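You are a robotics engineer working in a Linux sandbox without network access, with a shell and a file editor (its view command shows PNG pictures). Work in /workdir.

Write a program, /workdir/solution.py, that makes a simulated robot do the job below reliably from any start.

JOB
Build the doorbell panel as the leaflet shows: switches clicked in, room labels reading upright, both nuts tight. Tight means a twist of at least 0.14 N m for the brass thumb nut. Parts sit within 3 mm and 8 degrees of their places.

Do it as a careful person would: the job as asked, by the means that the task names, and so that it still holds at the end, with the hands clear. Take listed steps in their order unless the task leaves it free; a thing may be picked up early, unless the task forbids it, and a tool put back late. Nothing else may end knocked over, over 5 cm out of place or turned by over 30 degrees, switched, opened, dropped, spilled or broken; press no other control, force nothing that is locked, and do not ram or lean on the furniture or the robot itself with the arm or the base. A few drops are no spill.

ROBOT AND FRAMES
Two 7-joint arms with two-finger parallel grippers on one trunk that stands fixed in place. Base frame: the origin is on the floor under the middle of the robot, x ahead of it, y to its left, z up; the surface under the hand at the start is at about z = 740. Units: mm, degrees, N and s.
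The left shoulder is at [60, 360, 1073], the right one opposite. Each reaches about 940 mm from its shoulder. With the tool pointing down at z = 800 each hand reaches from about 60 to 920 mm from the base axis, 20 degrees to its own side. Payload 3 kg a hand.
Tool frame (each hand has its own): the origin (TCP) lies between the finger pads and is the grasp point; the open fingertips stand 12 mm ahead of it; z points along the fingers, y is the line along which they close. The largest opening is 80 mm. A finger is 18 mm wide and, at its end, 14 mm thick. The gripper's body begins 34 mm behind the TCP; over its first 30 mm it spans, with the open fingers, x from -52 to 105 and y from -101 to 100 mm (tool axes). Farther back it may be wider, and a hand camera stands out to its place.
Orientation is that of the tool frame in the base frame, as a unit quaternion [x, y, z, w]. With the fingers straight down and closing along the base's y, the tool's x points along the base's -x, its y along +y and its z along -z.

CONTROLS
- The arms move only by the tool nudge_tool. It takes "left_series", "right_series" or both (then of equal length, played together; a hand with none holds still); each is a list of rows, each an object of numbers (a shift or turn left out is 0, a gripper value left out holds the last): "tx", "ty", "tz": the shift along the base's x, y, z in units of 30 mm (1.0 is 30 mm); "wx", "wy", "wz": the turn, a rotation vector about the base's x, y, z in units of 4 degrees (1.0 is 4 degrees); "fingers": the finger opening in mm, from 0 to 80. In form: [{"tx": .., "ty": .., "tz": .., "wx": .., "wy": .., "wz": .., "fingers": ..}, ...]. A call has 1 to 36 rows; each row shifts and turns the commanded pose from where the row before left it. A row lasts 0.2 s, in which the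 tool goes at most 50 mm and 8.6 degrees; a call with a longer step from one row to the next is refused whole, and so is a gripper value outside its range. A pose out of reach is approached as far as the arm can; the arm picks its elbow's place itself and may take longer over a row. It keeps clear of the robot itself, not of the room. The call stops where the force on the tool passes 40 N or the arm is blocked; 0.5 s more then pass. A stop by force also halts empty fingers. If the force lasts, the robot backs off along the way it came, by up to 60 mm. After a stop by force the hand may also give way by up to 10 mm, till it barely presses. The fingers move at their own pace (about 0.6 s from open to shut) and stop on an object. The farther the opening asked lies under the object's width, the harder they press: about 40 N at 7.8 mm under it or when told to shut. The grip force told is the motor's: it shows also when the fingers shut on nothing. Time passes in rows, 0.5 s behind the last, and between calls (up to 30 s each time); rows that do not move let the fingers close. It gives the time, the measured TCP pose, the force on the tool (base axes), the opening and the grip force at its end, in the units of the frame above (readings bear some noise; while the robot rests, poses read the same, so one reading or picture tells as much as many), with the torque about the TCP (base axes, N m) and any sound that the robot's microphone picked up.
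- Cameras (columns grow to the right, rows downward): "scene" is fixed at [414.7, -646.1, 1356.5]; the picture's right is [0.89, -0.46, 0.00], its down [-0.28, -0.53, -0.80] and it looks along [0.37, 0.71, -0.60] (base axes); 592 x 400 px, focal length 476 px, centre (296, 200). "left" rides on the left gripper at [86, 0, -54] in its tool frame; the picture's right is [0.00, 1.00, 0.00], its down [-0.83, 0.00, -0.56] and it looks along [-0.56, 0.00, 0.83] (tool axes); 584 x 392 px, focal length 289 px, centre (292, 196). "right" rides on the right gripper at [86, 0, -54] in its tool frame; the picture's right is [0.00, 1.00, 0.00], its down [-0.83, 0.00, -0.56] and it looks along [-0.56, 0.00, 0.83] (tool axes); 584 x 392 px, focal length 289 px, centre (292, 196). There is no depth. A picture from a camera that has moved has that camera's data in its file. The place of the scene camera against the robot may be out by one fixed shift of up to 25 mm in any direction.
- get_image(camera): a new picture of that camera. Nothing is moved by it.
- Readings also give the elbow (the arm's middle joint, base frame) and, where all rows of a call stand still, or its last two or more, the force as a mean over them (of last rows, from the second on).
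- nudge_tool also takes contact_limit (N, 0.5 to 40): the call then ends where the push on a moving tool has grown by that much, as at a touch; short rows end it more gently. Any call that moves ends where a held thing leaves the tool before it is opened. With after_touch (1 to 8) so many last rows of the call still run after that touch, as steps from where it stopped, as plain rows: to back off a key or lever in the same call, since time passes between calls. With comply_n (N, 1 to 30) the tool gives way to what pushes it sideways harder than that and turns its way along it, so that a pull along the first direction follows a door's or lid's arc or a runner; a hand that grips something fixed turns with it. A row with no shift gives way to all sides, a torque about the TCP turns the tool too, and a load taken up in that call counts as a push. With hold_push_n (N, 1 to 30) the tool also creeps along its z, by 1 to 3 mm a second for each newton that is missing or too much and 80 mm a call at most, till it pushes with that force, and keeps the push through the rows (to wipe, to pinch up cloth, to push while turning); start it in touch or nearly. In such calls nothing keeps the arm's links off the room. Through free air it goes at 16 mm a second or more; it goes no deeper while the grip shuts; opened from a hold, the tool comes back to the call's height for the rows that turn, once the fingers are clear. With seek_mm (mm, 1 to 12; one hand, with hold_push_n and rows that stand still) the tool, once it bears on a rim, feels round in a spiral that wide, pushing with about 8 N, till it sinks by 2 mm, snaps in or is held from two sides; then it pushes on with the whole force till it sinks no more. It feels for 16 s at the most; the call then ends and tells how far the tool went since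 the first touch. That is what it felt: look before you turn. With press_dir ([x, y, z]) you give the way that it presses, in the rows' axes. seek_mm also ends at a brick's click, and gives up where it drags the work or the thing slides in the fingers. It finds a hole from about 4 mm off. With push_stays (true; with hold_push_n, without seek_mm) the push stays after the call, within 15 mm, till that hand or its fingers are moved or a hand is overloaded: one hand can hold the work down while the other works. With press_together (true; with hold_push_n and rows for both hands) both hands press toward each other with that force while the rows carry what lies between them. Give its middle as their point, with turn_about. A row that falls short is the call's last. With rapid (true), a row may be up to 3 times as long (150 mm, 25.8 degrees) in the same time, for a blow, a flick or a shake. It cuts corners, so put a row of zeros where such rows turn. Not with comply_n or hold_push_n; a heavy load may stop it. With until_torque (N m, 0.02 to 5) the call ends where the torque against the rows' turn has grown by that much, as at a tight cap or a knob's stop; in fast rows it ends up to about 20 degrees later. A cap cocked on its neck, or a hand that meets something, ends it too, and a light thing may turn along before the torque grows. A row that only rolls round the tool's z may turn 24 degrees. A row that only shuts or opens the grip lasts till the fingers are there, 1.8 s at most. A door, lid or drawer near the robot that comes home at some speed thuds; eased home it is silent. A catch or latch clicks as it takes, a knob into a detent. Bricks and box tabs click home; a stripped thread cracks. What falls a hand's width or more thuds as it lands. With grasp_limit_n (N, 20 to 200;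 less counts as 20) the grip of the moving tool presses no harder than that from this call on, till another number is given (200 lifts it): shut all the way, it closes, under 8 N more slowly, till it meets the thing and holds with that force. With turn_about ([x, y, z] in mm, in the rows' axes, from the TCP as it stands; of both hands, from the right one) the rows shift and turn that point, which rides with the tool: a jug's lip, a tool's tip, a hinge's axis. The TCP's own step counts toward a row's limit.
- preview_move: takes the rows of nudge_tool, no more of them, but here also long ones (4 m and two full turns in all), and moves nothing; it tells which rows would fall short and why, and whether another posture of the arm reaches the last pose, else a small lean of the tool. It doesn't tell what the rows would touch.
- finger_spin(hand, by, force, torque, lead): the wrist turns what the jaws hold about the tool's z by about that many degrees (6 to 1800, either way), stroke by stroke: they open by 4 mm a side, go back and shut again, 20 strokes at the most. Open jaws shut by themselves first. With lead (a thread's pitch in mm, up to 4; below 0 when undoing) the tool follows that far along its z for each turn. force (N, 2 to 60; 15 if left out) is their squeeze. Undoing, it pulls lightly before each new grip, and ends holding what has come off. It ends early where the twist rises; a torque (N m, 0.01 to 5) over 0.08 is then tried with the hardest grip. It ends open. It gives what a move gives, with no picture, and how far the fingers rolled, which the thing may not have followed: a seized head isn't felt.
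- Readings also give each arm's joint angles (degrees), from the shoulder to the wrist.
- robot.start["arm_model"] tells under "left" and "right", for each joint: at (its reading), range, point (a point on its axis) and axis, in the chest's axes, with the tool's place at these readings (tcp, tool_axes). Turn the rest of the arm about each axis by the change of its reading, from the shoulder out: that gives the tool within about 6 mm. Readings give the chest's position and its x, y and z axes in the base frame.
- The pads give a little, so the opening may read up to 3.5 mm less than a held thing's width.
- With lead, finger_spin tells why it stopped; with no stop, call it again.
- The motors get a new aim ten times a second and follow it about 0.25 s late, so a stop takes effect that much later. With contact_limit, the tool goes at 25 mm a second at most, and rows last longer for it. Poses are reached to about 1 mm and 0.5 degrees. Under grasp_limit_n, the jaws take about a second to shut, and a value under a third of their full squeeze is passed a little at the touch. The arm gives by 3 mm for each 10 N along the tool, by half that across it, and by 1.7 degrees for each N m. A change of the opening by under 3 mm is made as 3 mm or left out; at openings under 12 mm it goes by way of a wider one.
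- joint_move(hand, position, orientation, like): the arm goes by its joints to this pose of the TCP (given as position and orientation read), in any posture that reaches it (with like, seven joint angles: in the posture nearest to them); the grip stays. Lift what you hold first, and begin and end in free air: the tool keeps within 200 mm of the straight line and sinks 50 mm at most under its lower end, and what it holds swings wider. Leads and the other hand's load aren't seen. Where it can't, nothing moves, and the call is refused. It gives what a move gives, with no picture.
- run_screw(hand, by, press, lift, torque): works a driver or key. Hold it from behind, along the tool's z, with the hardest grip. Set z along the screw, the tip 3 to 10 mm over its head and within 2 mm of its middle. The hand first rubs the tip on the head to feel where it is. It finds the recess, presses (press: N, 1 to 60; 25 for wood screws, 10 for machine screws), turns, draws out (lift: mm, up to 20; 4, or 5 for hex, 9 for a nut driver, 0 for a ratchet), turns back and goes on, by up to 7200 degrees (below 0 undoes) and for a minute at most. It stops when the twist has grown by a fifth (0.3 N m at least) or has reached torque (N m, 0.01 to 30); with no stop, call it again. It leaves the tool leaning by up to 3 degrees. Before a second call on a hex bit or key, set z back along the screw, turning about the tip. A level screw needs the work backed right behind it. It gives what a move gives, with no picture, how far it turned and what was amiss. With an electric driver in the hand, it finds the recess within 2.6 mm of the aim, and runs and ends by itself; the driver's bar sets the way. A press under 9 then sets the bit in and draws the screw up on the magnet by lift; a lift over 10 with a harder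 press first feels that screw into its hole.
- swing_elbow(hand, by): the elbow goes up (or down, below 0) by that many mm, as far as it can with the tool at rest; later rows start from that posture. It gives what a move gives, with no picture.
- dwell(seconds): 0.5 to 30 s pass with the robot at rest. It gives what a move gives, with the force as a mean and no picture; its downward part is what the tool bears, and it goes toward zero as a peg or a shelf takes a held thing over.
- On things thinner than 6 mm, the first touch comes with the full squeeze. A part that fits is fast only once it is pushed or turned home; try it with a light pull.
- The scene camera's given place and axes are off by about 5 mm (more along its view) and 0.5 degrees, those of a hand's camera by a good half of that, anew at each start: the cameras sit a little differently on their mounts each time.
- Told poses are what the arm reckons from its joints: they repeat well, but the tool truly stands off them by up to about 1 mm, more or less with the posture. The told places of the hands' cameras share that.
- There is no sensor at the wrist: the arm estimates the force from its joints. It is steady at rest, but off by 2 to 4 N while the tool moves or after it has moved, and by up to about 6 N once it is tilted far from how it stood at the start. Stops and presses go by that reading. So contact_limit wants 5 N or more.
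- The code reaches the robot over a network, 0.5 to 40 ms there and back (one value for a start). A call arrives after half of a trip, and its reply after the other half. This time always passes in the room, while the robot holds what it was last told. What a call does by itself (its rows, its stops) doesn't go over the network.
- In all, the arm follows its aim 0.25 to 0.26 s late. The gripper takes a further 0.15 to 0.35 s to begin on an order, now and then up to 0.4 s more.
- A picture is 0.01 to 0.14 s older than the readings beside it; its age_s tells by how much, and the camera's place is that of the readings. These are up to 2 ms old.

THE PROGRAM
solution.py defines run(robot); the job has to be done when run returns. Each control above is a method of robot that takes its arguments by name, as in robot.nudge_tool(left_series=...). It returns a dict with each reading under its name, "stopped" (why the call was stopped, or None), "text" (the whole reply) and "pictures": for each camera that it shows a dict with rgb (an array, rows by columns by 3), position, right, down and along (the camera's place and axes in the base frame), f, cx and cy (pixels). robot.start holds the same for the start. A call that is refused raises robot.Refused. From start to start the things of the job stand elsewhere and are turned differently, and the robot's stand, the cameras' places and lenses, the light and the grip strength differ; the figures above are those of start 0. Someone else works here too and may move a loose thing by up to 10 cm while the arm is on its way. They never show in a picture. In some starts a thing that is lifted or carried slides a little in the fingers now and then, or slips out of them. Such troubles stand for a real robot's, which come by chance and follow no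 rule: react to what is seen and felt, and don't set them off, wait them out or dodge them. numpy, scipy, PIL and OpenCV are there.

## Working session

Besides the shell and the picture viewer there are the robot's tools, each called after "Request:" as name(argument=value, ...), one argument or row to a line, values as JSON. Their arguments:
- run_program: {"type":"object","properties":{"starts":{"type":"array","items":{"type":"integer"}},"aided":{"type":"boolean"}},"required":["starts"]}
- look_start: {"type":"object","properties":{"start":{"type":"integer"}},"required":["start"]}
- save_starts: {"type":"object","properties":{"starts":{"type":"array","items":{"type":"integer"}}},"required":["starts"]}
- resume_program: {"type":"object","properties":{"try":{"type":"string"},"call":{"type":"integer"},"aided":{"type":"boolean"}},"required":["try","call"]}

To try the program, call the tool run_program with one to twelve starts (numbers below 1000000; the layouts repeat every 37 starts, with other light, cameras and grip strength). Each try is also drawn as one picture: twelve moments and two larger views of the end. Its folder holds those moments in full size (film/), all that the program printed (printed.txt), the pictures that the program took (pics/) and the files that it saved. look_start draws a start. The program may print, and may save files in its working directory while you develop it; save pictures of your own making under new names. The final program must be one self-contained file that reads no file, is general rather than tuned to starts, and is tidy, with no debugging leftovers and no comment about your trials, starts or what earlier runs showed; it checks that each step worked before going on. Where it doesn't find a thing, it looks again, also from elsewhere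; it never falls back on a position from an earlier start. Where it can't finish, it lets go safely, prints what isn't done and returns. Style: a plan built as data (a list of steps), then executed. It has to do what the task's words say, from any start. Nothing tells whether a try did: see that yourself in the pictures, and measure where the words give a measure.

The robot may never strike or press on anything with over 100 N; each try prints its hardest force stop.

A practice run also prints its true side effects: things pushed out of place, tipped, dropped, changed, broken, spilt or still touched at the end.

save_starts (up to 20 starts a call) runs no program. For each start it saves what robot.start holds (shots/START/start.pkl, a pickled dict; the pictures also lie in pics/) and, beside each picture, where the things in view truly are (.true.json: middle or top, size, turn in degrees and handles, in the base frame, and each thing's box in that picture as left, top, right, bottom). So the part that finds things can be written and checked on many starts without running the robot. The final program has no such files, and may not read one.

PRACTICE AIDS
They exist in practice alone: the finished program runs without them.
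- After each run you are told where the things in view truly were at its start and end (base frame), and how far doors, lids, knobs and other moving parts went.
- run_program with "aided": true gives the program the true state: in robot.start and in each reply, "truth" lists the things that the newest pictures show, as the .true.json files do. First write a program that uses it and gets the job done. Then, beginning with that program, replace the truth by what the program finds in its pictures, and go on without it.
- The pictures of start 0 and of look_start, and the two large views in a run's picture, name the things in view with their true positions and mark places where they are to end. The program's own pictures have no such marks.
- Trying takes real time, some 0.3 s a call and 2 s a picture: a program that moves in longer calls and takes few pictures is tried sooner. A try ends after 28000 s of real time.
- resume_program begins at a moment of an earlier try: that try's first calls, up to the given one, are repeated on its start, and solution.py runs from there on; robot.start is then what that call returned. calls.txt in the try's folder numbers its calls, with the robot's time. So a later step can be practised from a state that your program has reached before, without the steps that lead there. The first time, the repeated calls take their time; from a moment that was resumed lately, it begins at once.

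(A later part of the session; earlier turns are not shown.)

```bash
cd /workdir; cat src/g_skills.py
```

```text
# ---------------------------------------------------------------- skills

SAFE_HEIGHT = 835.0     # an empty hand passes over everything at this height
LOOK_HEIGHT = 818.0
CARRY_HEIGHT = 772.0    # a load's foot passes over any loose part at this height
NUT_TORQUE = 0.14       # N m
THREAD_PITCH = 1.0
OVERVIEWS = {"left": (595, 170, 1010), "right": (560, -170, 1010)}
OVERVIEW_SHIFTS = (0, 40, -40, 80)
CLOSER_VIEWS = [(680, 200, 930), (680, -200, 930), (670, 360, 930), (670, -360, 930), (690, 20, 930),
                (600, 250, 900), (600, -250, 900), (600, 0, 900), (760, 230, 900), (760, -230, 900)]


class Setback(Exception):
    """A step did not go as it should and may be tried again."""


class Miss(Setback):
    """A part that is still held did not go into its place."""


@dataclass
class Load:
    """A thing in a hand."""
    grip: Grip
    kind: Kind
    held: np.ndarray        # its pose in the tool frame

    @property
    def hand(self):
        return self.grip.hand

    @property
    def thing(self):
        return Thing(self.kind, self.hand.pose @ self.held)


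class Builder:
    """Builds the panel with two hands, of which one works at a time."""

    def __init__(self, robot):
        self.robot = robot
        self.hands = [Hand(robot, "left"), Hand(robot, "right")]
        self.bench = Bench()
        self.parked, self.calibrated = set(), set()
        self.load = None
        self.home = None            # where the plate lay before it was drawn near

    # ---- moving and looking

    def _on_side(self, y):
        return self.hands[0 if y > 0 else 1]

    def _go(self, hand, goal, opening=None):
        """Moves an empty hand over the top of everything."""
        poses = []
        if apart(hand.aim, goal) > 12 or np.abs(step_between(hand.aim, goal)[3:]).max() > 10:
            if hand.aim[2, 3] < SAFE_HEIGHT - 1:
                hand.move(raised(hand.aim, SAFE_HEIGHT))
            poses = hand.route(hand.aim, raised(goal, SAFE_HEIGHT))
        if not hand.move(*poses, goal, opening=opening) or np.abs(step_between(hand.pose, goal)).max() > 6:
            raise Setback("the arm did not get where it was sent")

    def hand_for(self, tool):
        """A hand that reaches a pose, if possible the one that is at work already."""
        return max(self.hands, key=lambda hand: (min(hand.margin(tool), SPARE_REACH), hand not in self.parked))

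    def lower(self, hand, tool):
        """Brings the open fingers down around something."""
        if not hand.move(shifted(tool, z=12), tool, pace=6, contact_limit=8) and hand.pose[2, 3] > tool[2, 3] + 2:
            raise Setback("the fingers met something on their way down")

    def park(self, hand):
        if hand not in self.parked:
            self._go(hand, tool_pose(480, 400 * hand.outward, 980))
            self.parked.add(hand)

    def travel(self, hand, goal, opening=None):
        for other in self.hands:
            if other is not hand:
                self.park(other)
        self.parked.discard(hand)
        self._go(hand, goal, opening)

    def view_from(self, hand, x, y, z):
        """A picture from well above the table. The first good one also calibrates the camera."""
        self.travel(hand, tool_pose(x, y, z), 80)
        view = hand.look()
        if hand not in self.calibrated and hand.calibrate(view):
            self.calibrated.add(hand)
            view = hand.look()
        return view

    def look_from_above(self, hand, pose, height=860.0):
        goals = [tool_pose(pose[0, 3] - back, pose[1, 3], height) for back in range(0, 200, 10)]
        self.travel(hand, next((goal for goal in goals if hand.margin(goal) > 10), goals[-1]), 80)
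        return hand.look()

    def overview(self, shift=0.0):
        """Looks over the whole table with both hands."""
        views = []
        for hand in sorted(self.hands, key=lambda hand: hand in self.parked):
            x, y, z = OVERVIEWS[hand.side]
            views.append(self.view_from(hand, x - shift, y - shift * hand.outward, z))
        self.bench.notice_large(views)
        return views

    def survey(self):
        bench = self.bench
        for hand in self.hands:
            if hand.calibrate(hand.look()):
                self.calibrated.add(hand)
        for shift in OVERVIEW_SHIFTS:
            views = self.overview(shift)
            bench.edge = bench.edge or table_edge(views)
            if bench.edge and bench.plate is not None and len(bench.trays) == 2:
                break
        if not bench.edge or bench.plate is None:
            raise Setback("the back plate or the table's edge was not found")
        bench.back = max(thing.corners[:, 0].max() for thing in bench.panel() + bench.trays)
        for view in views:
            bench.notice(view)

    def find(self, kind):
        """A loose part of this kind, one that lies on the plate first. Looks around till it has one."""
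        bench = self.bench
        for number, point in enumerate(CLOSER_VIEWS + [None]):
            known = [thing for thing in bench.loose if thing.kind.name == kind.name]
            if known:
                return min(known, key=lambda thing: apart(thing.pose, bench.plate) - 3000 * min(thing.quality, 0.45)
                           - 500 * (kind.name in bench.strays and bench.over_plate(thing.pose[:3, 3], 30)))
            if kind is BELL_COVER and number < len(OVERVIEW_SHIFTS):
                self.overview(OVERVIEW_SHIFTS[number])
            elif kind is not BELL_COVER and point:
                bench.notice(self.view_from(self._on_side(point[1]), *point))
        raise Setback(f"no {kind.name} was found")

    def refind_plate(self, hand):
        """Measures the plate from close above, and searches the table for it if it is not where it was."""
        if not self.bench.follow_plate([self.look_from_above(hand, self.bench.plate)]):
            self.overview()
            if not self.bench.follow_plate([self.look_from_above(hand, self.bench.plate)]):
                raise Setback("the back plate was not found")

    # ---- sliding the plate

    def slide_plate(self, goal):
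        """Takes the panel by its nearest label socket, or by the cover there, and slides it to a pose."""
        bench = self.bench
        x = min(LABEL_X, key=lambda x: x * bench.plate[0, 0])
        width, tips = (56.4, DECK + 11) if bench.covered() else (46.6, DECK + 2.5)
        held = frame(x, 0, 0, 0 if bench.plate[0, 0] > 0 else 180) @ tool_pose(0, 0, tips + TIP)
        hand = max(self.hands, key=lambda hand: min(hand.margin(pose @ held) for pose in (bench.plate, goal)))
        before = bench.plate
        self.refind_plate(hand)
        if apart(before, bench.plate) > 20:
            raise Setback("the back plate has been moved")
        tool = on_table(bench.plate) @ held
        while hand.margin(tool) < SPARE_REACH and lean(tool) < 15:
            tool = tool @ turned([0, -2, 0])
        held = inverse(on_table(bench.plate)) @ tool
        end = on_table(goal) @ held
        path = [pose for pose in hand.path(tool, end, 5) if hand.margin(pose) > 0]
        self.travel(hand, shifted(tool, z=25), width + 20)
        if not path or not hand.move(tool, pace=10, contact_limit=8):
            raise Setback("the plate could not be taken")
        hand.jaws(0, grasp_limit_n=30)
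        if abs(hand.opening - width) < 4:
            lift = 4.0 if bench.covered() else 0.0      # its feet may hang over the table's edge
            hand.move(shifted(tool, z=lift), shifted(path[-1], z=lift), pace=10, contact_limit=20)
            hand.move(shifted(hand.aim, z=tool[2, 3] - hand.aim[2, 3]), pace=2)
            bench.plate = on_table(hand.pose @ inverse(held))
        hand.jaws(width + 20)
        self.refind_plate(hand)
        if not path or apart(bench.plate, path[-1] @ inverse(held)) > 12:
            raise Setback("the plate did not follow the hand")

    def draw_plate_near(self):
        goal = berth(self.hands, self.bench)
        if apart(self.bench.plate, goal) > 12:
            self.home = self.bench.plate if self.home is None else self.home
            self.slide_plate(goal)

    def put_plate_back(self):
        if self.home is not None:
            self.slide_plate(self.home)

    # ---- taking, carrying and setting down

    def choose(self, thing, seat):
        """The best grip for a thing. If there is none, the thing is struck off the list till it is seen again."""
        relief = self.bench.relief(2, thing)
        hands = sorted(self.hands, key=lambda hand: hand in self.parked)
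        if thing.kind.tipped:
            grip = righting_grip(hands, self.bench, thing, relief)
        else:
            grip = direct_grip(hands, thing, seat, relief)
        grip = grip or relay_grip(hands, self.bench, thing, seat, relief)
        if grip is None:
            self.bench.loose.remove(thing)
        return grip

    def look_at(self, thing, grip):
        """Looks at a loose thing from above its grip. Gives the thing as it is now, or None if it is not there."""
        bench, hand = self.bench, grip.hand
        if thing.kind.tipped:
            view = self.look_from_above(hand, thing.pose, LOOK_HEIGHT)
        else:
            self.travel(hand, raised(shifted(grip.tool, z=45), LOOK_HEIGHT), min(80, grip.opening + 16))
            view = hand.look()
        bench.loose.remove(thing)
        if thing.kind is BELL_COVER:
            seen = bench.measure(view, BELL_COVER, thing.pose, 8)
            bench.loose += [seen] * (seen.quality > 0.4)
        bench.notice(view)
        return next((other for other in bench.loose
                     if other.kind.name == thing.kind.name and apart(other.pose, thing.pose) < 18), None)

    def grasp(self, thing, grip):
        """Closes the fingers on a thing after a last look at it. Gives whether it was still there."""
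        bench, hand, kind = self.bench, grip.hand, thing.kind
        self.travel(hand, shifted(grip.tool, z=24), grip.opening)
        view = hand.look()
        seen = match(view, kind, thing.pose, 3, (-2, 0, 2) if kind.period else (0,))
        if seen.quality < 0.25 or apart(seen.pose, thing.pose) > 4:
            if kind is BELL_COVER or bench.is_gone(view, thing):
                bench.loose.remove(thing)
                return False
            seen = thing
        self.lower(hand, shifted(grip.tool, *(seen.pose - thing.pose)[:2, 3]))
        hand.jaws(0, grasp_limit_n=kind.squeeze)
        bench.loose.remove(thing)
        as_expected = -4 < hand.opening - grip.width < 2
        if not (as_expected or grip.stop is not None and 12 < hand.opening < grip.opening - 5):
            hand.jaws(grip.opening)
            bench.strays.add(kind.name)
            raise Setback(f"the fingers did not close on the {kind.name}")
        self.load = Load(grip if as_expected else replace(grip, width=hand.opening), kind, in_hand(seen, hand.pose))
        return True

    def check_hold(self):
        """Raises a setback, after looking where it went, if the load has left the fingers."""
        load = self.load
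        if load.hand.opening < load.grip.width - 5 or "left the tool" in (load.hand.reply.get("stopped") or ""):
            self.load, fell = None, load.thing.pose
            self.bench.strays.add(load.kind.name)
            load.hand.rise()
            self.bench.notice(self.look_from_above(load.hand, fell))
            raise Setback(f"the {load.kind.name} slipped out of the fingers")

    def carry(self, goal):
        """Takes the load to a tool pose, no higher than the things on the way ask for."""
        load, hand = self.load, self.load.hand
        relief = self.bench.relief(5)
        points = np.vstack([underside(load.grip.width, load.grip.width), apply(load.held, footprint(load.kind)),
                            apply(load.held, load.kind.shape.corners)])
        route = hand.route(hand.aim, goal)
        height = max(pose[2, 3] + max(0.0, 3 - relief.headroom(pose, points))
                     for start, end in zip([hand.aim] + route, route) for pose in hand.path(start, end, 5))
        way = max(apart(hand.aim, goal), np.linalg.norm(step_between(hand.aim, goal)[3:]))
        if way > 15:
            height = max(height + 2, CARRY_HEIGHT + hand.pose[2, 3] - load.thing.pose[2, 3])
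        legs = [(goal, 12)]
        if way > 3:
            legs = [(raised(hand.aim, height), 12)] + [(raised(pose, height), 20) for pose in route] + legs
        for pose, pace in legs:
            if np.abs(step_between(hand.aim, pose)).max() > (0.4 if pose is goal else 2.0):
                arrived = hand.move(pose, pace=pace)
                self.check_hold()
                if not arrived:
                    raise Setback(f"the {load.kind.name} met something on its way")

    def inspect_load(self, view):
        """Measures how the load sits in the fingers. Gives whether it sits level."""
        load = self.load
        kind, prior = load.kind, view.tool @ load.held
        twist = 1.0 if kind.period else 0.01
        start, _ = search(view, kind.shape, prior, 2, 1.0)
        pose, share = fit([view], kind.shape, start, (1, 0.5, 1, 0.01, 0.01, twist), prior=prior)
        load.held = inverse(view.tool) @ pose
        return share > 0.4

    def let_go(self):
        load, self.load = self.load, None
        load.hand.jaws(load.grip.width + 12)
        load.hand.rise()

    def set_down(self, tool):
        """Sets the load on the ground at a tool pose. A fallen part that is swung back there stays on its next side."""
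        load, hand = self.load, self.load.hand
        self.carry(shifted(tool, z=7))
        hand.move(shifted(tool, z=-1), pace=2, contact_limit=5)
        self.check_hold()
        pose, middle = load.thing.pose, load.thing.corners.mean(0)
        kind = load.kind.righted if lean(pose) > 30 else load.kind
        self.bench.loose.append(Thing(kind, frame(*middle[:2], self.bench.floor(middle), heading(pose))))
        self.let_go()

    def fetch(self, kind, place):
        """Takes a part of this kind in such a way that the hand can bring it to its place."""
        for _ in range(12):
            thing = self.find(kind)
            first = self.choose(thing, self.bench.plate @ place)
            thing = first and self.look_at(thing, first)
            grip = thing and self.choose(thing, self.bench.plate @ place)
            if grip and grip.hand is first.hand and self.grasp(thing, grip):
                if grip.stop is None:
                    return
                self.set_down(grip.stop)
        raise Setback(f"no {kind.name} could be taken")

    # ---- mounting

    def align(self, place):
        """Brings the load just over its place. Gives the tool's pose at which it will be seated."""
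        load, hand, bench = self.load, self.load.hand, self.bench
        above = load.kind.entry + 6

        def seated():
            return tool_at(hand, load.kind, load.held, bench.plate @ place)

        for _ in range(4):
            views, goal = [], seated()
            for aside in (-60, 60) if load.kind is BELL_COVER else (0,):
                self.carry(shifted(goal @ frame(y=aside), z=above))
                views.append(hand.look())
            if not self.inspect_load(views[-1]):
                raise Setback(f"the {load.kind.name} sits askew in the fingers")
            if not bench.follow_plate([view.behind((load.kind.shape, view.tool @ load.held)) for view in views]):
                raise Setback("the back plate is not where it was")
            if np.abs(step_between(goal, seated())).max() < 2.0:
                break
        self.carry(shifted(seated(), z=above - 2))
        return seated()

    def insert(self, seat):
        """Lowers the load into its seat, feeling for the opening if it bears on the rim."""
        hand, kind = self.load.hand, self.load.kind

        def is_high():
            self.check_hold()
            return hand.pose[2, 3] > seat[2, 3] + 2.0

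        hand.move(shifted(seat, z=0.3), pace=3 if kind is BELL_COVER else 2, contact_limit=6)
        if is_high():
            hand.press(7, comply_n=2)
        if is_high():
            hand.rub(7, 1.8)
        if is_high():
            raise Miss(f"the {kind.name} did not go down into its place")

    def click_in(self, seat):
        """Presses a switch into its socket till it snaps."""
        hand = self.load.hand

        def on_rim():
            self.check_hold()
            return hand.pose[2, 3] > seat[2, 3] + 2.4

        hand.move(shifted(seat, z=0.5), pace=2, contact_limit=6)
        if on_rim():
            hand.rub(6, 1.6)
        for force in (12, 20, 30, 30):
            if not hand.heard("snap") and not (on_rim() and force > 12):
                hand.press(force, comply_n=2)
        if not hand.heard("snap") and hand.pose[2, 3] > seat[2, 3] + 0.5:
            raise Miss("the switch did not click in")

    def free_sweep(self, hand, tool, opening):
        """How far the open fingers can roll either way round a nut without touching the buttons."""
        relief = Relief([thing for thing in self.bench.panel() if thing.kind is not THUMB_NUT], 4)
        grip = Grip(hand, tool, THUMB_NUT.width, opening, 0.0)
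        return [way * next((angle - 2 for angle in range(2, 71, 2) if not grip.fits(relief, spun(tool, way * angle))), 70)
                for way in (1, -1)]

    def tighten(self, x):
        """Runs a nut down its stud with a light grip, then twists it with the hardest one till it is tight."""
        bench, opening = self.bench, THUMB_NUT.width + 9

        def around_nut():
            return tool_pose(*apply(on_table(bench.plate), [x, 0, NUT_SEAT + 5 + TIP]), wrap(heading(bench.plate), 180))

        hand = self.hand_for(around_nut())
        self.travel(hand, shifted(around_nut(), z=20), opening + 12)
        if not bench.follow_plate([hand.look()]):
            raise Setback("the back plate is not where it was")
        tool = around_nut()
        first, last = self.free_sweep(hand, tool, opening)
        sweep, start = first - last, spun(tool, first)
        if sweep < 30:
            raise Setback("there is no room to turn the nut")
        self.lower(hand, tool)
        hand.jaws(opening)
        strokes = 36 // (2 + 2 * len(rolling(sweep)))
        for _ in range(int(np.ceil(360 * (NUT_START - NUT_SEAT) / THREAD_PITCH / sweep / strokes))):
            hand.move(start, opening=opening)
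            hand.spin(sweep, strokes, 20)
        firm = 0
        for _ in range(16):
            if firm < 3:
                hand.move(start, opening=opening)
                firm += hand.twist(min(sweep, 60), NUT_TORQUE + 0.01)
        hand.move(tool, opening=opening + 6)
        hand.rise()
        bench.mounted = [(kind, frame(x, 0, NUT_SEAT) if kind is THUMB_NUT and place[0, 3] == x else place)
                         for kind, place in bench.mounted]
        if firm < 3 or not self.sits(hand, THUMB_NUT, frame(x, 0, NUT_SEAT)):
            raise Setback("the nut is not tight on the cover")

    def sits(self, hand, kind, place):
        """Looks whether a mounted part is in its place, from a second point if the first leaves doubt."""
        bench = self.bench
        for close in (True, False):
            view = hand.look() if close else self.look_from_above(hand, bench.plate @ place)
            bench.follow_plate([view])
            due = bench.plate @ place
            others = [thing.solid for thing in bench.panel() if thing.kind is not kind or apart(thing.pose, due) > 1]
            pose, share = fit([view], kind.shape, due, (1, 1, 1, 0.01, 0.01, 0.01), others, (3, 2, 1.5))
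            if share > 0.6 and np.abs(step_between(due, pose)).max() < 2.5:
                return True
        return False

    def mount(self, kind, x, height, fasten):
        """Fetches a part, fastens it in its place on the plate and checks it."""
        place = frame(x, 0, height)
        above = tool_pose(*apply(self.bench.plate, [x, 0, height + 20]))
        if self.hand_for(above).margin(above) < SPARE_REACH:
            self.draw_plate_near()
        self.fetch(kind, place)
        hand = self.load.hand
        for last in (False, False, True):
            try:
                fasten(self, self.align(place))
                break
            except Miss:
                hand.rise()
                if last:
                    raise
        self.let_go()
        self.bench.mounted.append((kind, place))
        if not self.sits(hand, kind, place):
            self.bench.mounted.pop()
            self.bench.strays.add(kind.name)
            self.bench.notice(hand.look())
            raise Setback(f"the {kind.name} is not seen in its place")

    def recover(self):
        """Puts down whatever is held and looks at the plate again."""
        if self.load:
            load, relief = self.load, self.bench.relief(2)
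            lying = Thing(load.kind, load.grip.tool @ load.held)
            stops = (shifted(load.grip.tool, *(spot - lying.pose)[:3, 3])
                     for spot in free_spots(self.bench, lying, lying.pose))
            self.set_down(next((stop for stop in stops if load.grip.fits(relief, stop)), load.grip.tool))
        if self.bench.plate is not None:
            self.refind_plate(min(self.hands, key=lambda hand: hand in self.parked))

    def withdraw(self):
        for hand in self.hands:
            self.park(hand)
```

```bash
cd /workdir; cat src/a_geometry.py src/b_fitting.py
```

```text
from copy import copy
from dataclasses import dataclass, replace
from functools import lru_cache
from itertools import islice, product

import cv2
import numpy as np
from scipy.spatial.transform import Rotation

TABLE = 740.0       # height of the table top
TRAY_FLOOR = 4.0    # a tray's floor above the table


# ---------------------------------------------------------------- poses

def frame(x=0.0, y=0.0, z=0.0, yaw=0.0):
    """Upright pose as a 4 x 4 matrix."""
    c, s = np.cos(np.radians(yaw)), np.sin(np.radians(yaw))
    return np.array([[c, -s, 0, x], [s, c, 0, y], [0, 0, 1, z], [0, 0, 0, 1.0]])


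def turned(degrees):
    """Pure rotation by a rotation vector."""
    pose = np.eye(4)
    pose[:3, :3] = Rotation.from_rotvec(degrees, degrees=True).as_matrix()
    return pose


def turn_of(matrix):
    return Rotation.from_matrix(matrix[:3, :3]).as_rotvec(degrees=True)


def shifted(pose, x=0.0, y=0.0, z=0.0):
    return frame(x, y, z) @ pose


def raised(pose, height):
    """The pose lifted to a height, unless it is higher already."""
    return shifted(pose, z=max(0.0, height - pose[2, 3]))


def stepped(pose, step):
    """The pose shifted by step[:3] and turned about its own origin by step[3:], in base axes."""
    new = turned(step[3:]) @ pose
    new[:3, 3] = pose[:3, 3] + step[:3]
    return new


def step_between(start, end):
    return np.r_[end[:3, 3] - start[:3, 3], turn_of(end[:3, :3] @ start[:3, :3].T)]


def apply(pose, points):
    return np.asarray(points, float) @ pose[:3, :3].T + pose[:3, 3]


def inverse(pose):
    return np.linalg.inv(pose)


def heading(pose):
    """Turn about the vertical, of a thing or of the tool, taken from its y axis."""
    return np.degrees(np.arctan2(-pose[0, 1], pose[1, 1]))


def lean(pose):
    return np.degrees(np.arccos(min(1.0, abs(pose[2, 2]))))


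def spun(pose, degrees):
    """The pose turned about the vertical through its origin."""
    return stepped(pose, [0, 0, 0, 0, 0, degrees])


def on_table(pose):
    return frame(*pose[:2, 3], TABLE, heading(pose))


def wrap(angle, period=360.0):
    return (angle + period / 2) % period - period / 2


def apart(a, b):
    """Level distance between two poses."""
    return float(np.hypot(*(a[:2, 3] - b[:2, 3])))


# ---------------------------------------------------------------- shapes
# An edge sample is a point, its tangent and a sign: +1 where the inside of an
# outline is brighter, -1 where it is darker, 0 where either may be so.

def line(a, b, count, sign=0):
    a, b = np.array(a, float), np.array(b, float)
    points = a + (b - a) * np.linspace(0.12, 0.88, count)[:, None]
    return np.c_[points, np.tile((b - a) / np.linalg.norm(b - a), (count, 1)), np.full(count, sign)]


def rectangle(x, length, width, z, spacing, sign=0):
    corners = [(x + i * length / 2, j * width / 2, z) for i, j in ((-1, -1), (1, -1), (1, 1), (-1, 1))]
    return np.vstack([line(corners[k], corners[(k + 1) % 4],
                           max(3, int((width if k % 2 else length) / spacing)), sign) for k in range(4)])


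def circle(x, y, radius, z, count, sign=0):
    a = np.arange(count) * 2 * np.pi / count
    return np.c_[x + radius * np.cos(a), y + radius * np.sin(a), np.full(count, z),
                 -np.sin(a), np.cos(a), np.zeros(count), np.full(count, sign)]


def patch(xs, ys, z, spacing):
    """Points that cover a level rectangle."""
    ticks = [np.linspace(low, high, int((high - low) / spacing) + 2) for low, high in (xs, ys)]
    return np.array([(x, y, z) for x in ticks[0] for y in ticks[1]])


def uprights(length, width, low, high, count):
    return np.vstack([line((i * length / 2, j * width / 2, low), (i * length / 2, j * width / 2, high), count)
                      for i in (-1, 1) for j in (-1, 1)])


class Shape:
    """Edges to look for, and the solids that hide edges.

    A box is (x, y, length, width, low, high), a round (x, radius, low, high)."""

    def __init__(self, edges, boxes=(), rounds=()):
        self.edges, self.boxes, self.rounds = np.vstack(edges), boxes, rounds
        self.hulls = [np.array(list(product((x - length / 2, x + length / 2), (y - width / 2, y + width / 2), levels)))
                      for x, y, length, width, *levels in boxes]
        self.hulls += [np.vstack([circle(x, 0, radius, z, 12)[:, :3] for z in levels]) for x, radius, *levels in rounds]
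        self.corners = np.vstack(self.hulls)

    def outline(self, eye):
        """All edge samples for an eye, the sides of the rounds included."""
        edges = [self.edges]
        for x, radius, low, high in self.rounds:
            toward = np.arctan2(eye[1], eye[0] - x)
            spread = np.arccos(min(1.0, radius / (np.hypot(eye[0] - x, eye[1]) + 1e-6)))
            for a in (toward - spread, toward + spread):
                u, v = x + radius * np.cos(a), radius * np.sin(a)
                edges.append(line((u, v, low), (u, v, high), max(2, int((high - low) / 2))))
        return np.vstack(edges)

    def hides(self, points, eye, margin=-0.08):
        """Which points have one of the solids, grown by the margin, between them and the eye."""
        ray = eye - points
        ray[np.abs(ray) < 1e-6] = 1e-6
        hidden = np.zeros(len(points), bool)
        for x, y, length, width, low, high in self.boxes:
            a = (np.array([x - length / 2, y - width / 2, low]) - margin - points) / ray
            b = (np.array([x + length / 2, y + width / 2, high]) + margin - points) / ray
            hidden |= np.maximum(a, b).min(1) > np.maximum(np.minimum(a, b).max(1), 0)
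        for x, radius, low, high in self.rounds:
            q = points[:, :2] - [x, 0]
            aa, bb = (ray[:, :2] ** 2).sum(1), (q * ray[:, :2]).sum(1)
            root = np.sqrt(np.maximum(bb ** 2 - aa * ((q ** 2).sum(1) - (radius + margin) ** 2), 0))
            a, b = (low - margin - points[:, 2]) / ray[:, 2], (high + margin - points[:, 2]) / ray[:, 2]
            enter = np.maximum((-bb - root) / aa, np.minimum(a, b))
            hidden |= np.minimum((root - bb) / aa, np.maximum(a, b)) > np.maximum(enter, 0)
        return hidden


class Tipped:
    """A shape that lies tipped over about its y axis, with its origin on the ground under its middle."""

    def __init__(self, shape, angle):
        self.shape, self.pose = shape, grounded(shape, turned([0, angle, 0]))
        self.hulls = [apply(self.pose, hull) for hull in shape.hulls]
        self.corners = np.vstack(self.hulls)

    def outline(self, eye):
        edges = self.shape.outline(apply(inverse(self.pose), eye))
        return np.c_[apply(self.pose, edges[:, :3]), edges[:, 3:6] @ self.pose[:3, :3].T, edges[:, 6]]

    def hides(self, points, eye, margin=-0.08):
        back = inverse(self.pose)
        return self.shape.hides(apply(back, points), apply(back, eye), margin)


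def grounded(shape, pose):
    """The pose shifted so that the shape rests on the ground, with its middle over the origin."""
    corners = apply(pose, shape.corners)
    return shifted(pose, *-(corners.min(0) + corners.max(0))[:2] / 2, -corners[:, 2].min())


def joined(parts):
    """One shape from several, each given with its shift along x and z."""
    return Shape([shape.edges + (x, 0, z, 0, 0, 0, 0) for shape, x, z in parts],
                 [np.add(box, (x, 0, 0, 0, z, z)) for shape, x, z in parts for box in shape.boxes],
                 [np.add(solid, (x, 0, z, z)) for shape, x, z in parts for solid in shape.rounds])


# Each thing has its origin in the middle of its foot; x points to the panel's top.
SWITCH_X = (45.6, -12.6, -70.8)     # sockets along the back plate, from its top end
LABEL_X = (72.7, 14.5, -43.7)
STUD_X = (100.3, -100.3)
WOOD, DECK = 17.0, 21.0             # heights of the back plate's board and of its grey face
SWITCH_RIM, LABEL_RIM, POST_TOP, STUD_TOP = 24.8, 26.8, 41.5, 55.0
BUTTON_SEAT = 35.5                  # height of a button's foot on its switch
NUT_START, NUT_SEAT = 51.0, 45.0    # heights of a nut's foot where the thread begins, and on the cover


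def plate_shape():
    edges, boxes, rounds = [rectangle(0, 237.0, 61.8, DECK, 6)], [], []
    sockets = [(x, 22.7, 22.7, SWITCH_RIM) for x in SWITCH_X] + [(x, 16.7, 40.6, LABEL_RIM) for x in LABEL_X]
    for x, length, width, rim in sockets:
        wall = 3.0
        edges += [rectangle(x, length, width, rim, 3.5, -1),
                  rectangle(x, length + 2 * wall, width + 2 * wall, rim, 4, 1)]
        for s in (-1, 1):
            boxes += [(x + s * (length + wall) / 2, 0, wall, width + 2 * wall, DECK, rim),
                      (x, s * (width + wall) / 2, length + 2 * wall, wall, DECK, rim)]
    for x in STUD_X:
        edges.append(circle(x, 0, 5.85, POST_TOP, 12))
        rounds += [(x, 5.85, DECK, POST_TOP), (x, 2.7, POST_TOP, STUD_TOP)]
    return Shape(edges, boxes + [(0, 0, 256, 110, 0, WOOD), (0, 0, 237, 61.8, WOOD, DECK)], rounds)


def finger_shape(opening):
    """Both fingers in the tool frame, with the edges of their black pads."""
    edges, boxes = [], []
    for s in (-1, 1):
        y = s * opening / 2
        edges += [line((x, y + s * 2.5, z), (x, y + s * 6.5, z), 6) for x, z in ((9.5, 8.6), (-7.15, -6.45))]
        edges.append(line((9.5, y + s * 9.07, 8.6), (9.5, y + s * 9.23, -6.15), 12))
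        boxes += [(0.3, y + s * 7.2, 18.4, 14.4, -6.4, 8.8), (0.3, y + s * 19, 21, 22, -40, -6.1)]
    return Shape(edges, boxes)


PLATE = plate_shape()
TRAY = Shape([rectangle(0, 260, 200, 12, 10, 1)], [(0, 0, 258, 198, 0, TRAY_FLOOR)]
             + [(s * 127.5, 0, 4.8, 199.8, 0, 12) for s in (-1, 1)]
             + [(0, s * 97.5, 259.8, 4.8, 0, 12) for s in (-1, 1)])
SWITCH = Shape([rectangle(0, 22, 22, 12.7, 3), rectangle(0, 22, 22, 1.4, 4), uprights(22, 22, 1, 12.7, 4),
                circle(0, 0, 3.6, 19, 16), circle(0, 0, 3.6, 12.7, 12)]
               + [circle(i * 7.5, j * 7.5, 2.1, 13.4, 8, 1) for i in (-1, 1) for j in (-1, 1)],
               [(0, 0, 22, 22, 0, 12.7)], [(0, 3.6, 12.7, 19)])
BUTTON = Shape([circle(0, 0, 9.15, 15.8, 32), circle(0, 0, 11.75, 1.8, 32), circle(0, 0, 9.15, 1.8, 24)],
               rounds=[(0, 9.15, 1.8, 15.8), (0, 11.75, 0, 1.8)])
NUT = Shape([circle(0, 0, 11.1, 13.6, 36), circle(0, 0, 11.1, 4.6, 36)], rounds=[(0, 11.1, 4.6, 13.6)])
LABEL = Shape([rectangle(0, 16.1, 40, 18.2, 3), rectangle(0, 16.1, 40, 1.4, 3), uprights(16.1, 40, 1, 18.2, 6),
               rectangle(0, 12.9, 34.9, 23.8, 2.5), uprights(12.9, 34.9, 18.2, 23.8, 3)],
              [(0, 0, 16.1, 40, 0, 18.2), (0, 0, 12.9, 34.9, 0, 23.8)])
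COVER = Shape([rectangle(0, 230.4, 56.4, 24.4, 5)]
              + [circle(x, 0, 9.55, 24.4, 20, -1) for x in SWITCH_X]
              + [rectangle(x, 13.6, 36.2, 24.4, 3.5, -1) for x in LABEL_X]
              + [circle(x, 0, 3.05, 24.4, 10, -1) for x in STUD_X],
              [(0, 0, 230.4, 56.4, 0, 24.4)])

# The small parts with their undersides, which show once they have fallen over.
WHOLE_SWITCH = Shape([SWITCH.edges[SWITCH.edges[:, 2] > 2], rectangle(0, 22, 22, 0, 3)], SWITCH.boxes, SWITCH.rounds)
WHOLE_LABEL = Shape([LABEL.edges[LABEL.edges[:, 2] > 2], rectangle(0, 16.1, 40, 0, 3)], LABEL.boxes)
WHOLE_BUTTON = Shape([BUTTON.edges, circle(0, 0, 11.75, 0, 32), circle(0, 0, 3.65, 0, 32, 1)],
                     rounds=[*BUTTON.rounds, (0, 4.0, 15.8, 18.5)])
WHOLE_NUT = Shape([NUT.edges, circle(0, 0, 7.3, 0, 24), circle(0, 0, 3.0, 0, 24, 1)],
                  rounds=[*NUT.rounds, (0, 7.3, 0, 4.6), (0, 5.0, 13.6, 15.6)])


# ---------------------------------------------------------------- pictures and model fitting

def colours(rgb):
    """Redness and blueness against green, and brightness, all as logarithms."""
    red, green, blue = np.moveaxis(np.log(rgb.astype(np.float32) + 4), -1, 0)
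    return red - green, blue - green, np.maximum(np.maximum(red, green), blue)


class View:
    """A hand camera's picture, with the camera's and the tool's pose."""

    def __init__(self, picture, tool, mount, opening):
        self.rgb = picture["rgb"]
        self.focal = picture["f"]
        self.centre = np.array([picture["cx"], picture["cy"]]) - 0.5
        self.tool, self.opening = tool, opening
        self.camera = tool @ mount
        self.eye = self.camera[:3, 3]
        self.in_front = [(finger_shape(opening), tool)]
        self.tone = cv2.GaussianBlur(np.sqrt(self.rgb.astype(np.float32) + 4), (0, 0), 0.6)
        self.tints = {}

    def tinted(self, tint):
        """How much each pixel has of a colour."""
        if tint not in self.tints:
            self.tints[tint] = tint(*colours(cv2.GaussianBlur(self.rgb, (0, 0), 0.6))).astype(np.float32)
        return self.tints[tint]

    def reduced(self, tint):
        """The same view with no edges but those of one colour."""
        view = copy(self)
        view.tone = np.dstack([5 * self.tinted(tint)] * 3)
        return view

    def behind(self, solid):
        """The same view, of what a held thing leaves to be seen."""
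        view = copy(self)
        view.in_front = self.in_front + [solid]
        return view

    def project(self, points):
        local = (np.asarray(points, float) - self.eye) @ self.camera[:3, :3]
        return local[..., :2] / np.maximum(local[..., 2:], 1.0) * self.focal + self.centre

    def on_level(self, pixels, z):
        """Where the rays through these pixels meet the height z."""
        flat = (np.asarray(pixels, float) - self.centre) / self.focal
        rays = np.concatenate([flat, np.ones_like(flat[..., :1])], -1) @ self.camera[:3, :3].T
        return self.eye + rays * ((z - self.eye[2]) / np.minimum(rays[..., 2:], -1e-3))

    def contains(self, pixels, border=4):
        size = np.array(self.rgb.shape[1::-1])
        return ((pixels > border) & (pixels < size - 1 - border)).all(-1)

    def sees(self, points, others=(), margin=1.0):
        """Which points are in the picture and hidden neither by the hand nor by the others."""
        seen = self.contains(self.project(points))
        for shape, pose in (*self.in_front, *others):
            back = inverse(pose)
            seen &= ~shape.hides(apply(back, points), apply(back, self.eye), margin)
        return seen

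    def edges(self, shape, pose, others=()):
        """The shape's visible edge samples: points, pixels, pixel normals and signs."""
        eye = apply(inverse(pose), self.eye)
        samples = shape.outline(eye)
        samples = samples[~shape.hides(samples[:, :3], eye)]
        points = apply(pose, samples[:, :3])
        if pose is not self.tool and others is not None:
            seen = self.sees(points, others)
            samples, points = samples[seen], points[seen]
        pixels = self.project(points)
        along = self.project(points + 0.1 * samples[:, 3:6] @ pose[:3, :3].T) - pixels
        along /= np.linalg.norm(along, axis=1, keepdims=True) + 1e-9
        return points, pixels, np.c_[along[:, 1], -along[:, 0]], samples[:, 6]


def sample(image, pixels):
    """The image's values at an array of pixels (rows by columns by 2)."""
    pixels = np.clip(pixels, -1e4, 1e4).astype(np.float32)
    return cv2.remap(image, pixels[..., 0], pixels[..., 1], cv2.INTER_LINEAR, borderMode=cv2.BORDER_REPLICATE)


def contrast(step, signs):
    """Strength of an edge from the change of colour across it."""
    return np.where(signs == 0, np.linalg.norm(step, axis=-1) / 1.7, step.mean(-1) * signs)


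def nearest_edges(view, pixels, normals, signs, reach):
    """How far along its normal each sample finds an edge in the picture, and how strong that is."""
    offsets = np.arange(-reach - 1, reach + 1.1, 0.25)
    across = pixels[:, None] + offsets[:, None] * normals[:, None]
    along = np.c_[-normals[:, 1], normals[:, 0]][:, None]
    profile = sum(sample(view.tone, across + k * along) for k in (-1, 0, 1)) / 3
    strength = contrast(profile[:, 6:] - profile[:, :-6], signs[:, None])
    left, middle, right = strength[:, :-2], strength[:, 1:-1], strength[:, 2:]
    offsets = offsets[4:-4]
    peaks = np.sqrt(np.maximum(middle, 0)) * (middle >= left) * (middle > right)
    best = (peaks * np.exp(-(offsets / reach) ** 2)).argmax(1)
    rows = np.arange(len(best))
    a, b, c = left[rows, best], middle[rows, best], right[rows, best]
    finer = np.clip(0.125 * (a - c) / np.minimum(a - 2 * b + c, -1e-6), -0.25, 0.25)
    return offsets[best] + finer, peaks[rows, best] ** 2


def fit(views, shape, pose, spread, others=(), reaches=(4, 3, 2, 1.5, 1.5), prior=None):
    """Draws the shape's pose onto the edges in the pictures.

    spread is how far the pose may be off the prior: mm along and degrees about its own axes.
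    Gives the pose and the share of the visible samples that lie on an edge."""
    prior = pose if prior is None else prior
    axes = np.kron(np.eye(2), prior[:3, :3])
    stiffness = axes / np.square(spread) @ axes.T
    share = 0.0
    for reach in reaches:
        slopes, gaps, weights = [], [], []
        for view in views:
            points, pixels, normals, signs = view.edges(shape, pose, others)
            if len(points) < 8:
                continue
            gap, strength = nearest_edges(view, pixels, normals, signs, reach)
            pull = np.stack([((view.project(points + 0.01 * axis) - pixels) * normals).sum(1) / 0.01
                             for axis in np.eye(3)], 1)
            slopes.append(np.c_[pull, np.radians(np.cross(points - pose[:3, 3], pull))])
            gaps.append(gap)
            weights.append(np.clip((strength - 0.12) / 0.5, 0, 1))
        if not slopes:
            return pose, 0.0
        slope, gap, weight = np.vstack(slopes), np.concatenate(gaps), np.concatenate(weights)
        off, step, scale = step_between(prior, pose), np.zeros(6), max(0.5, reach / 3)
        for _ in range(8):
            w = weight / (1 + ((gap - slope @ step) / scale) ** 2)
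            step = np.linalg.solve((slope.T * w) @ slope + stiffness, (slope.T * w) @ gap - stiffness @ off)
        pose = stepped(pose, step)
        share = float(np.mean((np.abs(gap - slope @ step) < 1.0) & (weight > 0.1)))
    return pose, share


def search(view, shape, pose, radius, spacing, turns=(0,), others=()):
    """The best of a grid of level shifts and turns of the pose, and its mean edge strength."""
    blur = max(0.5, 0.4 * spacing * view.focal / np.linalg.norm(pose[:3, 3] - view.eye))
    tone = cv2.GaussianBlur(view.tone, (0, 0), blur)
    ticks = np.arange(-radius, radius + 1e-6, spacing)
    shifts = np.array([(x, y, 0) for x in ticks for y in ticks])
    best = (pose, 0.0)
    for turn in turns:
        trial = spun(pose, turn)
        points, _, normals, signs = view.edges(shape, trial, others)
        if len(points) < 8:
            continue
        pixels, across = view.project(points + shifts[:, None]), normals * (0.5 + blur)
        strength = contrast(sample(tone, pixels + across) - sample(tone, pixels - across), signs)
        scores = np.tanh(strength / 1.5).mean(1)
        if scores.max() > best[1]:
            best = (shifted(trial, *shifts[scores.argmax()]), float(scores.max()))
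    return best
```

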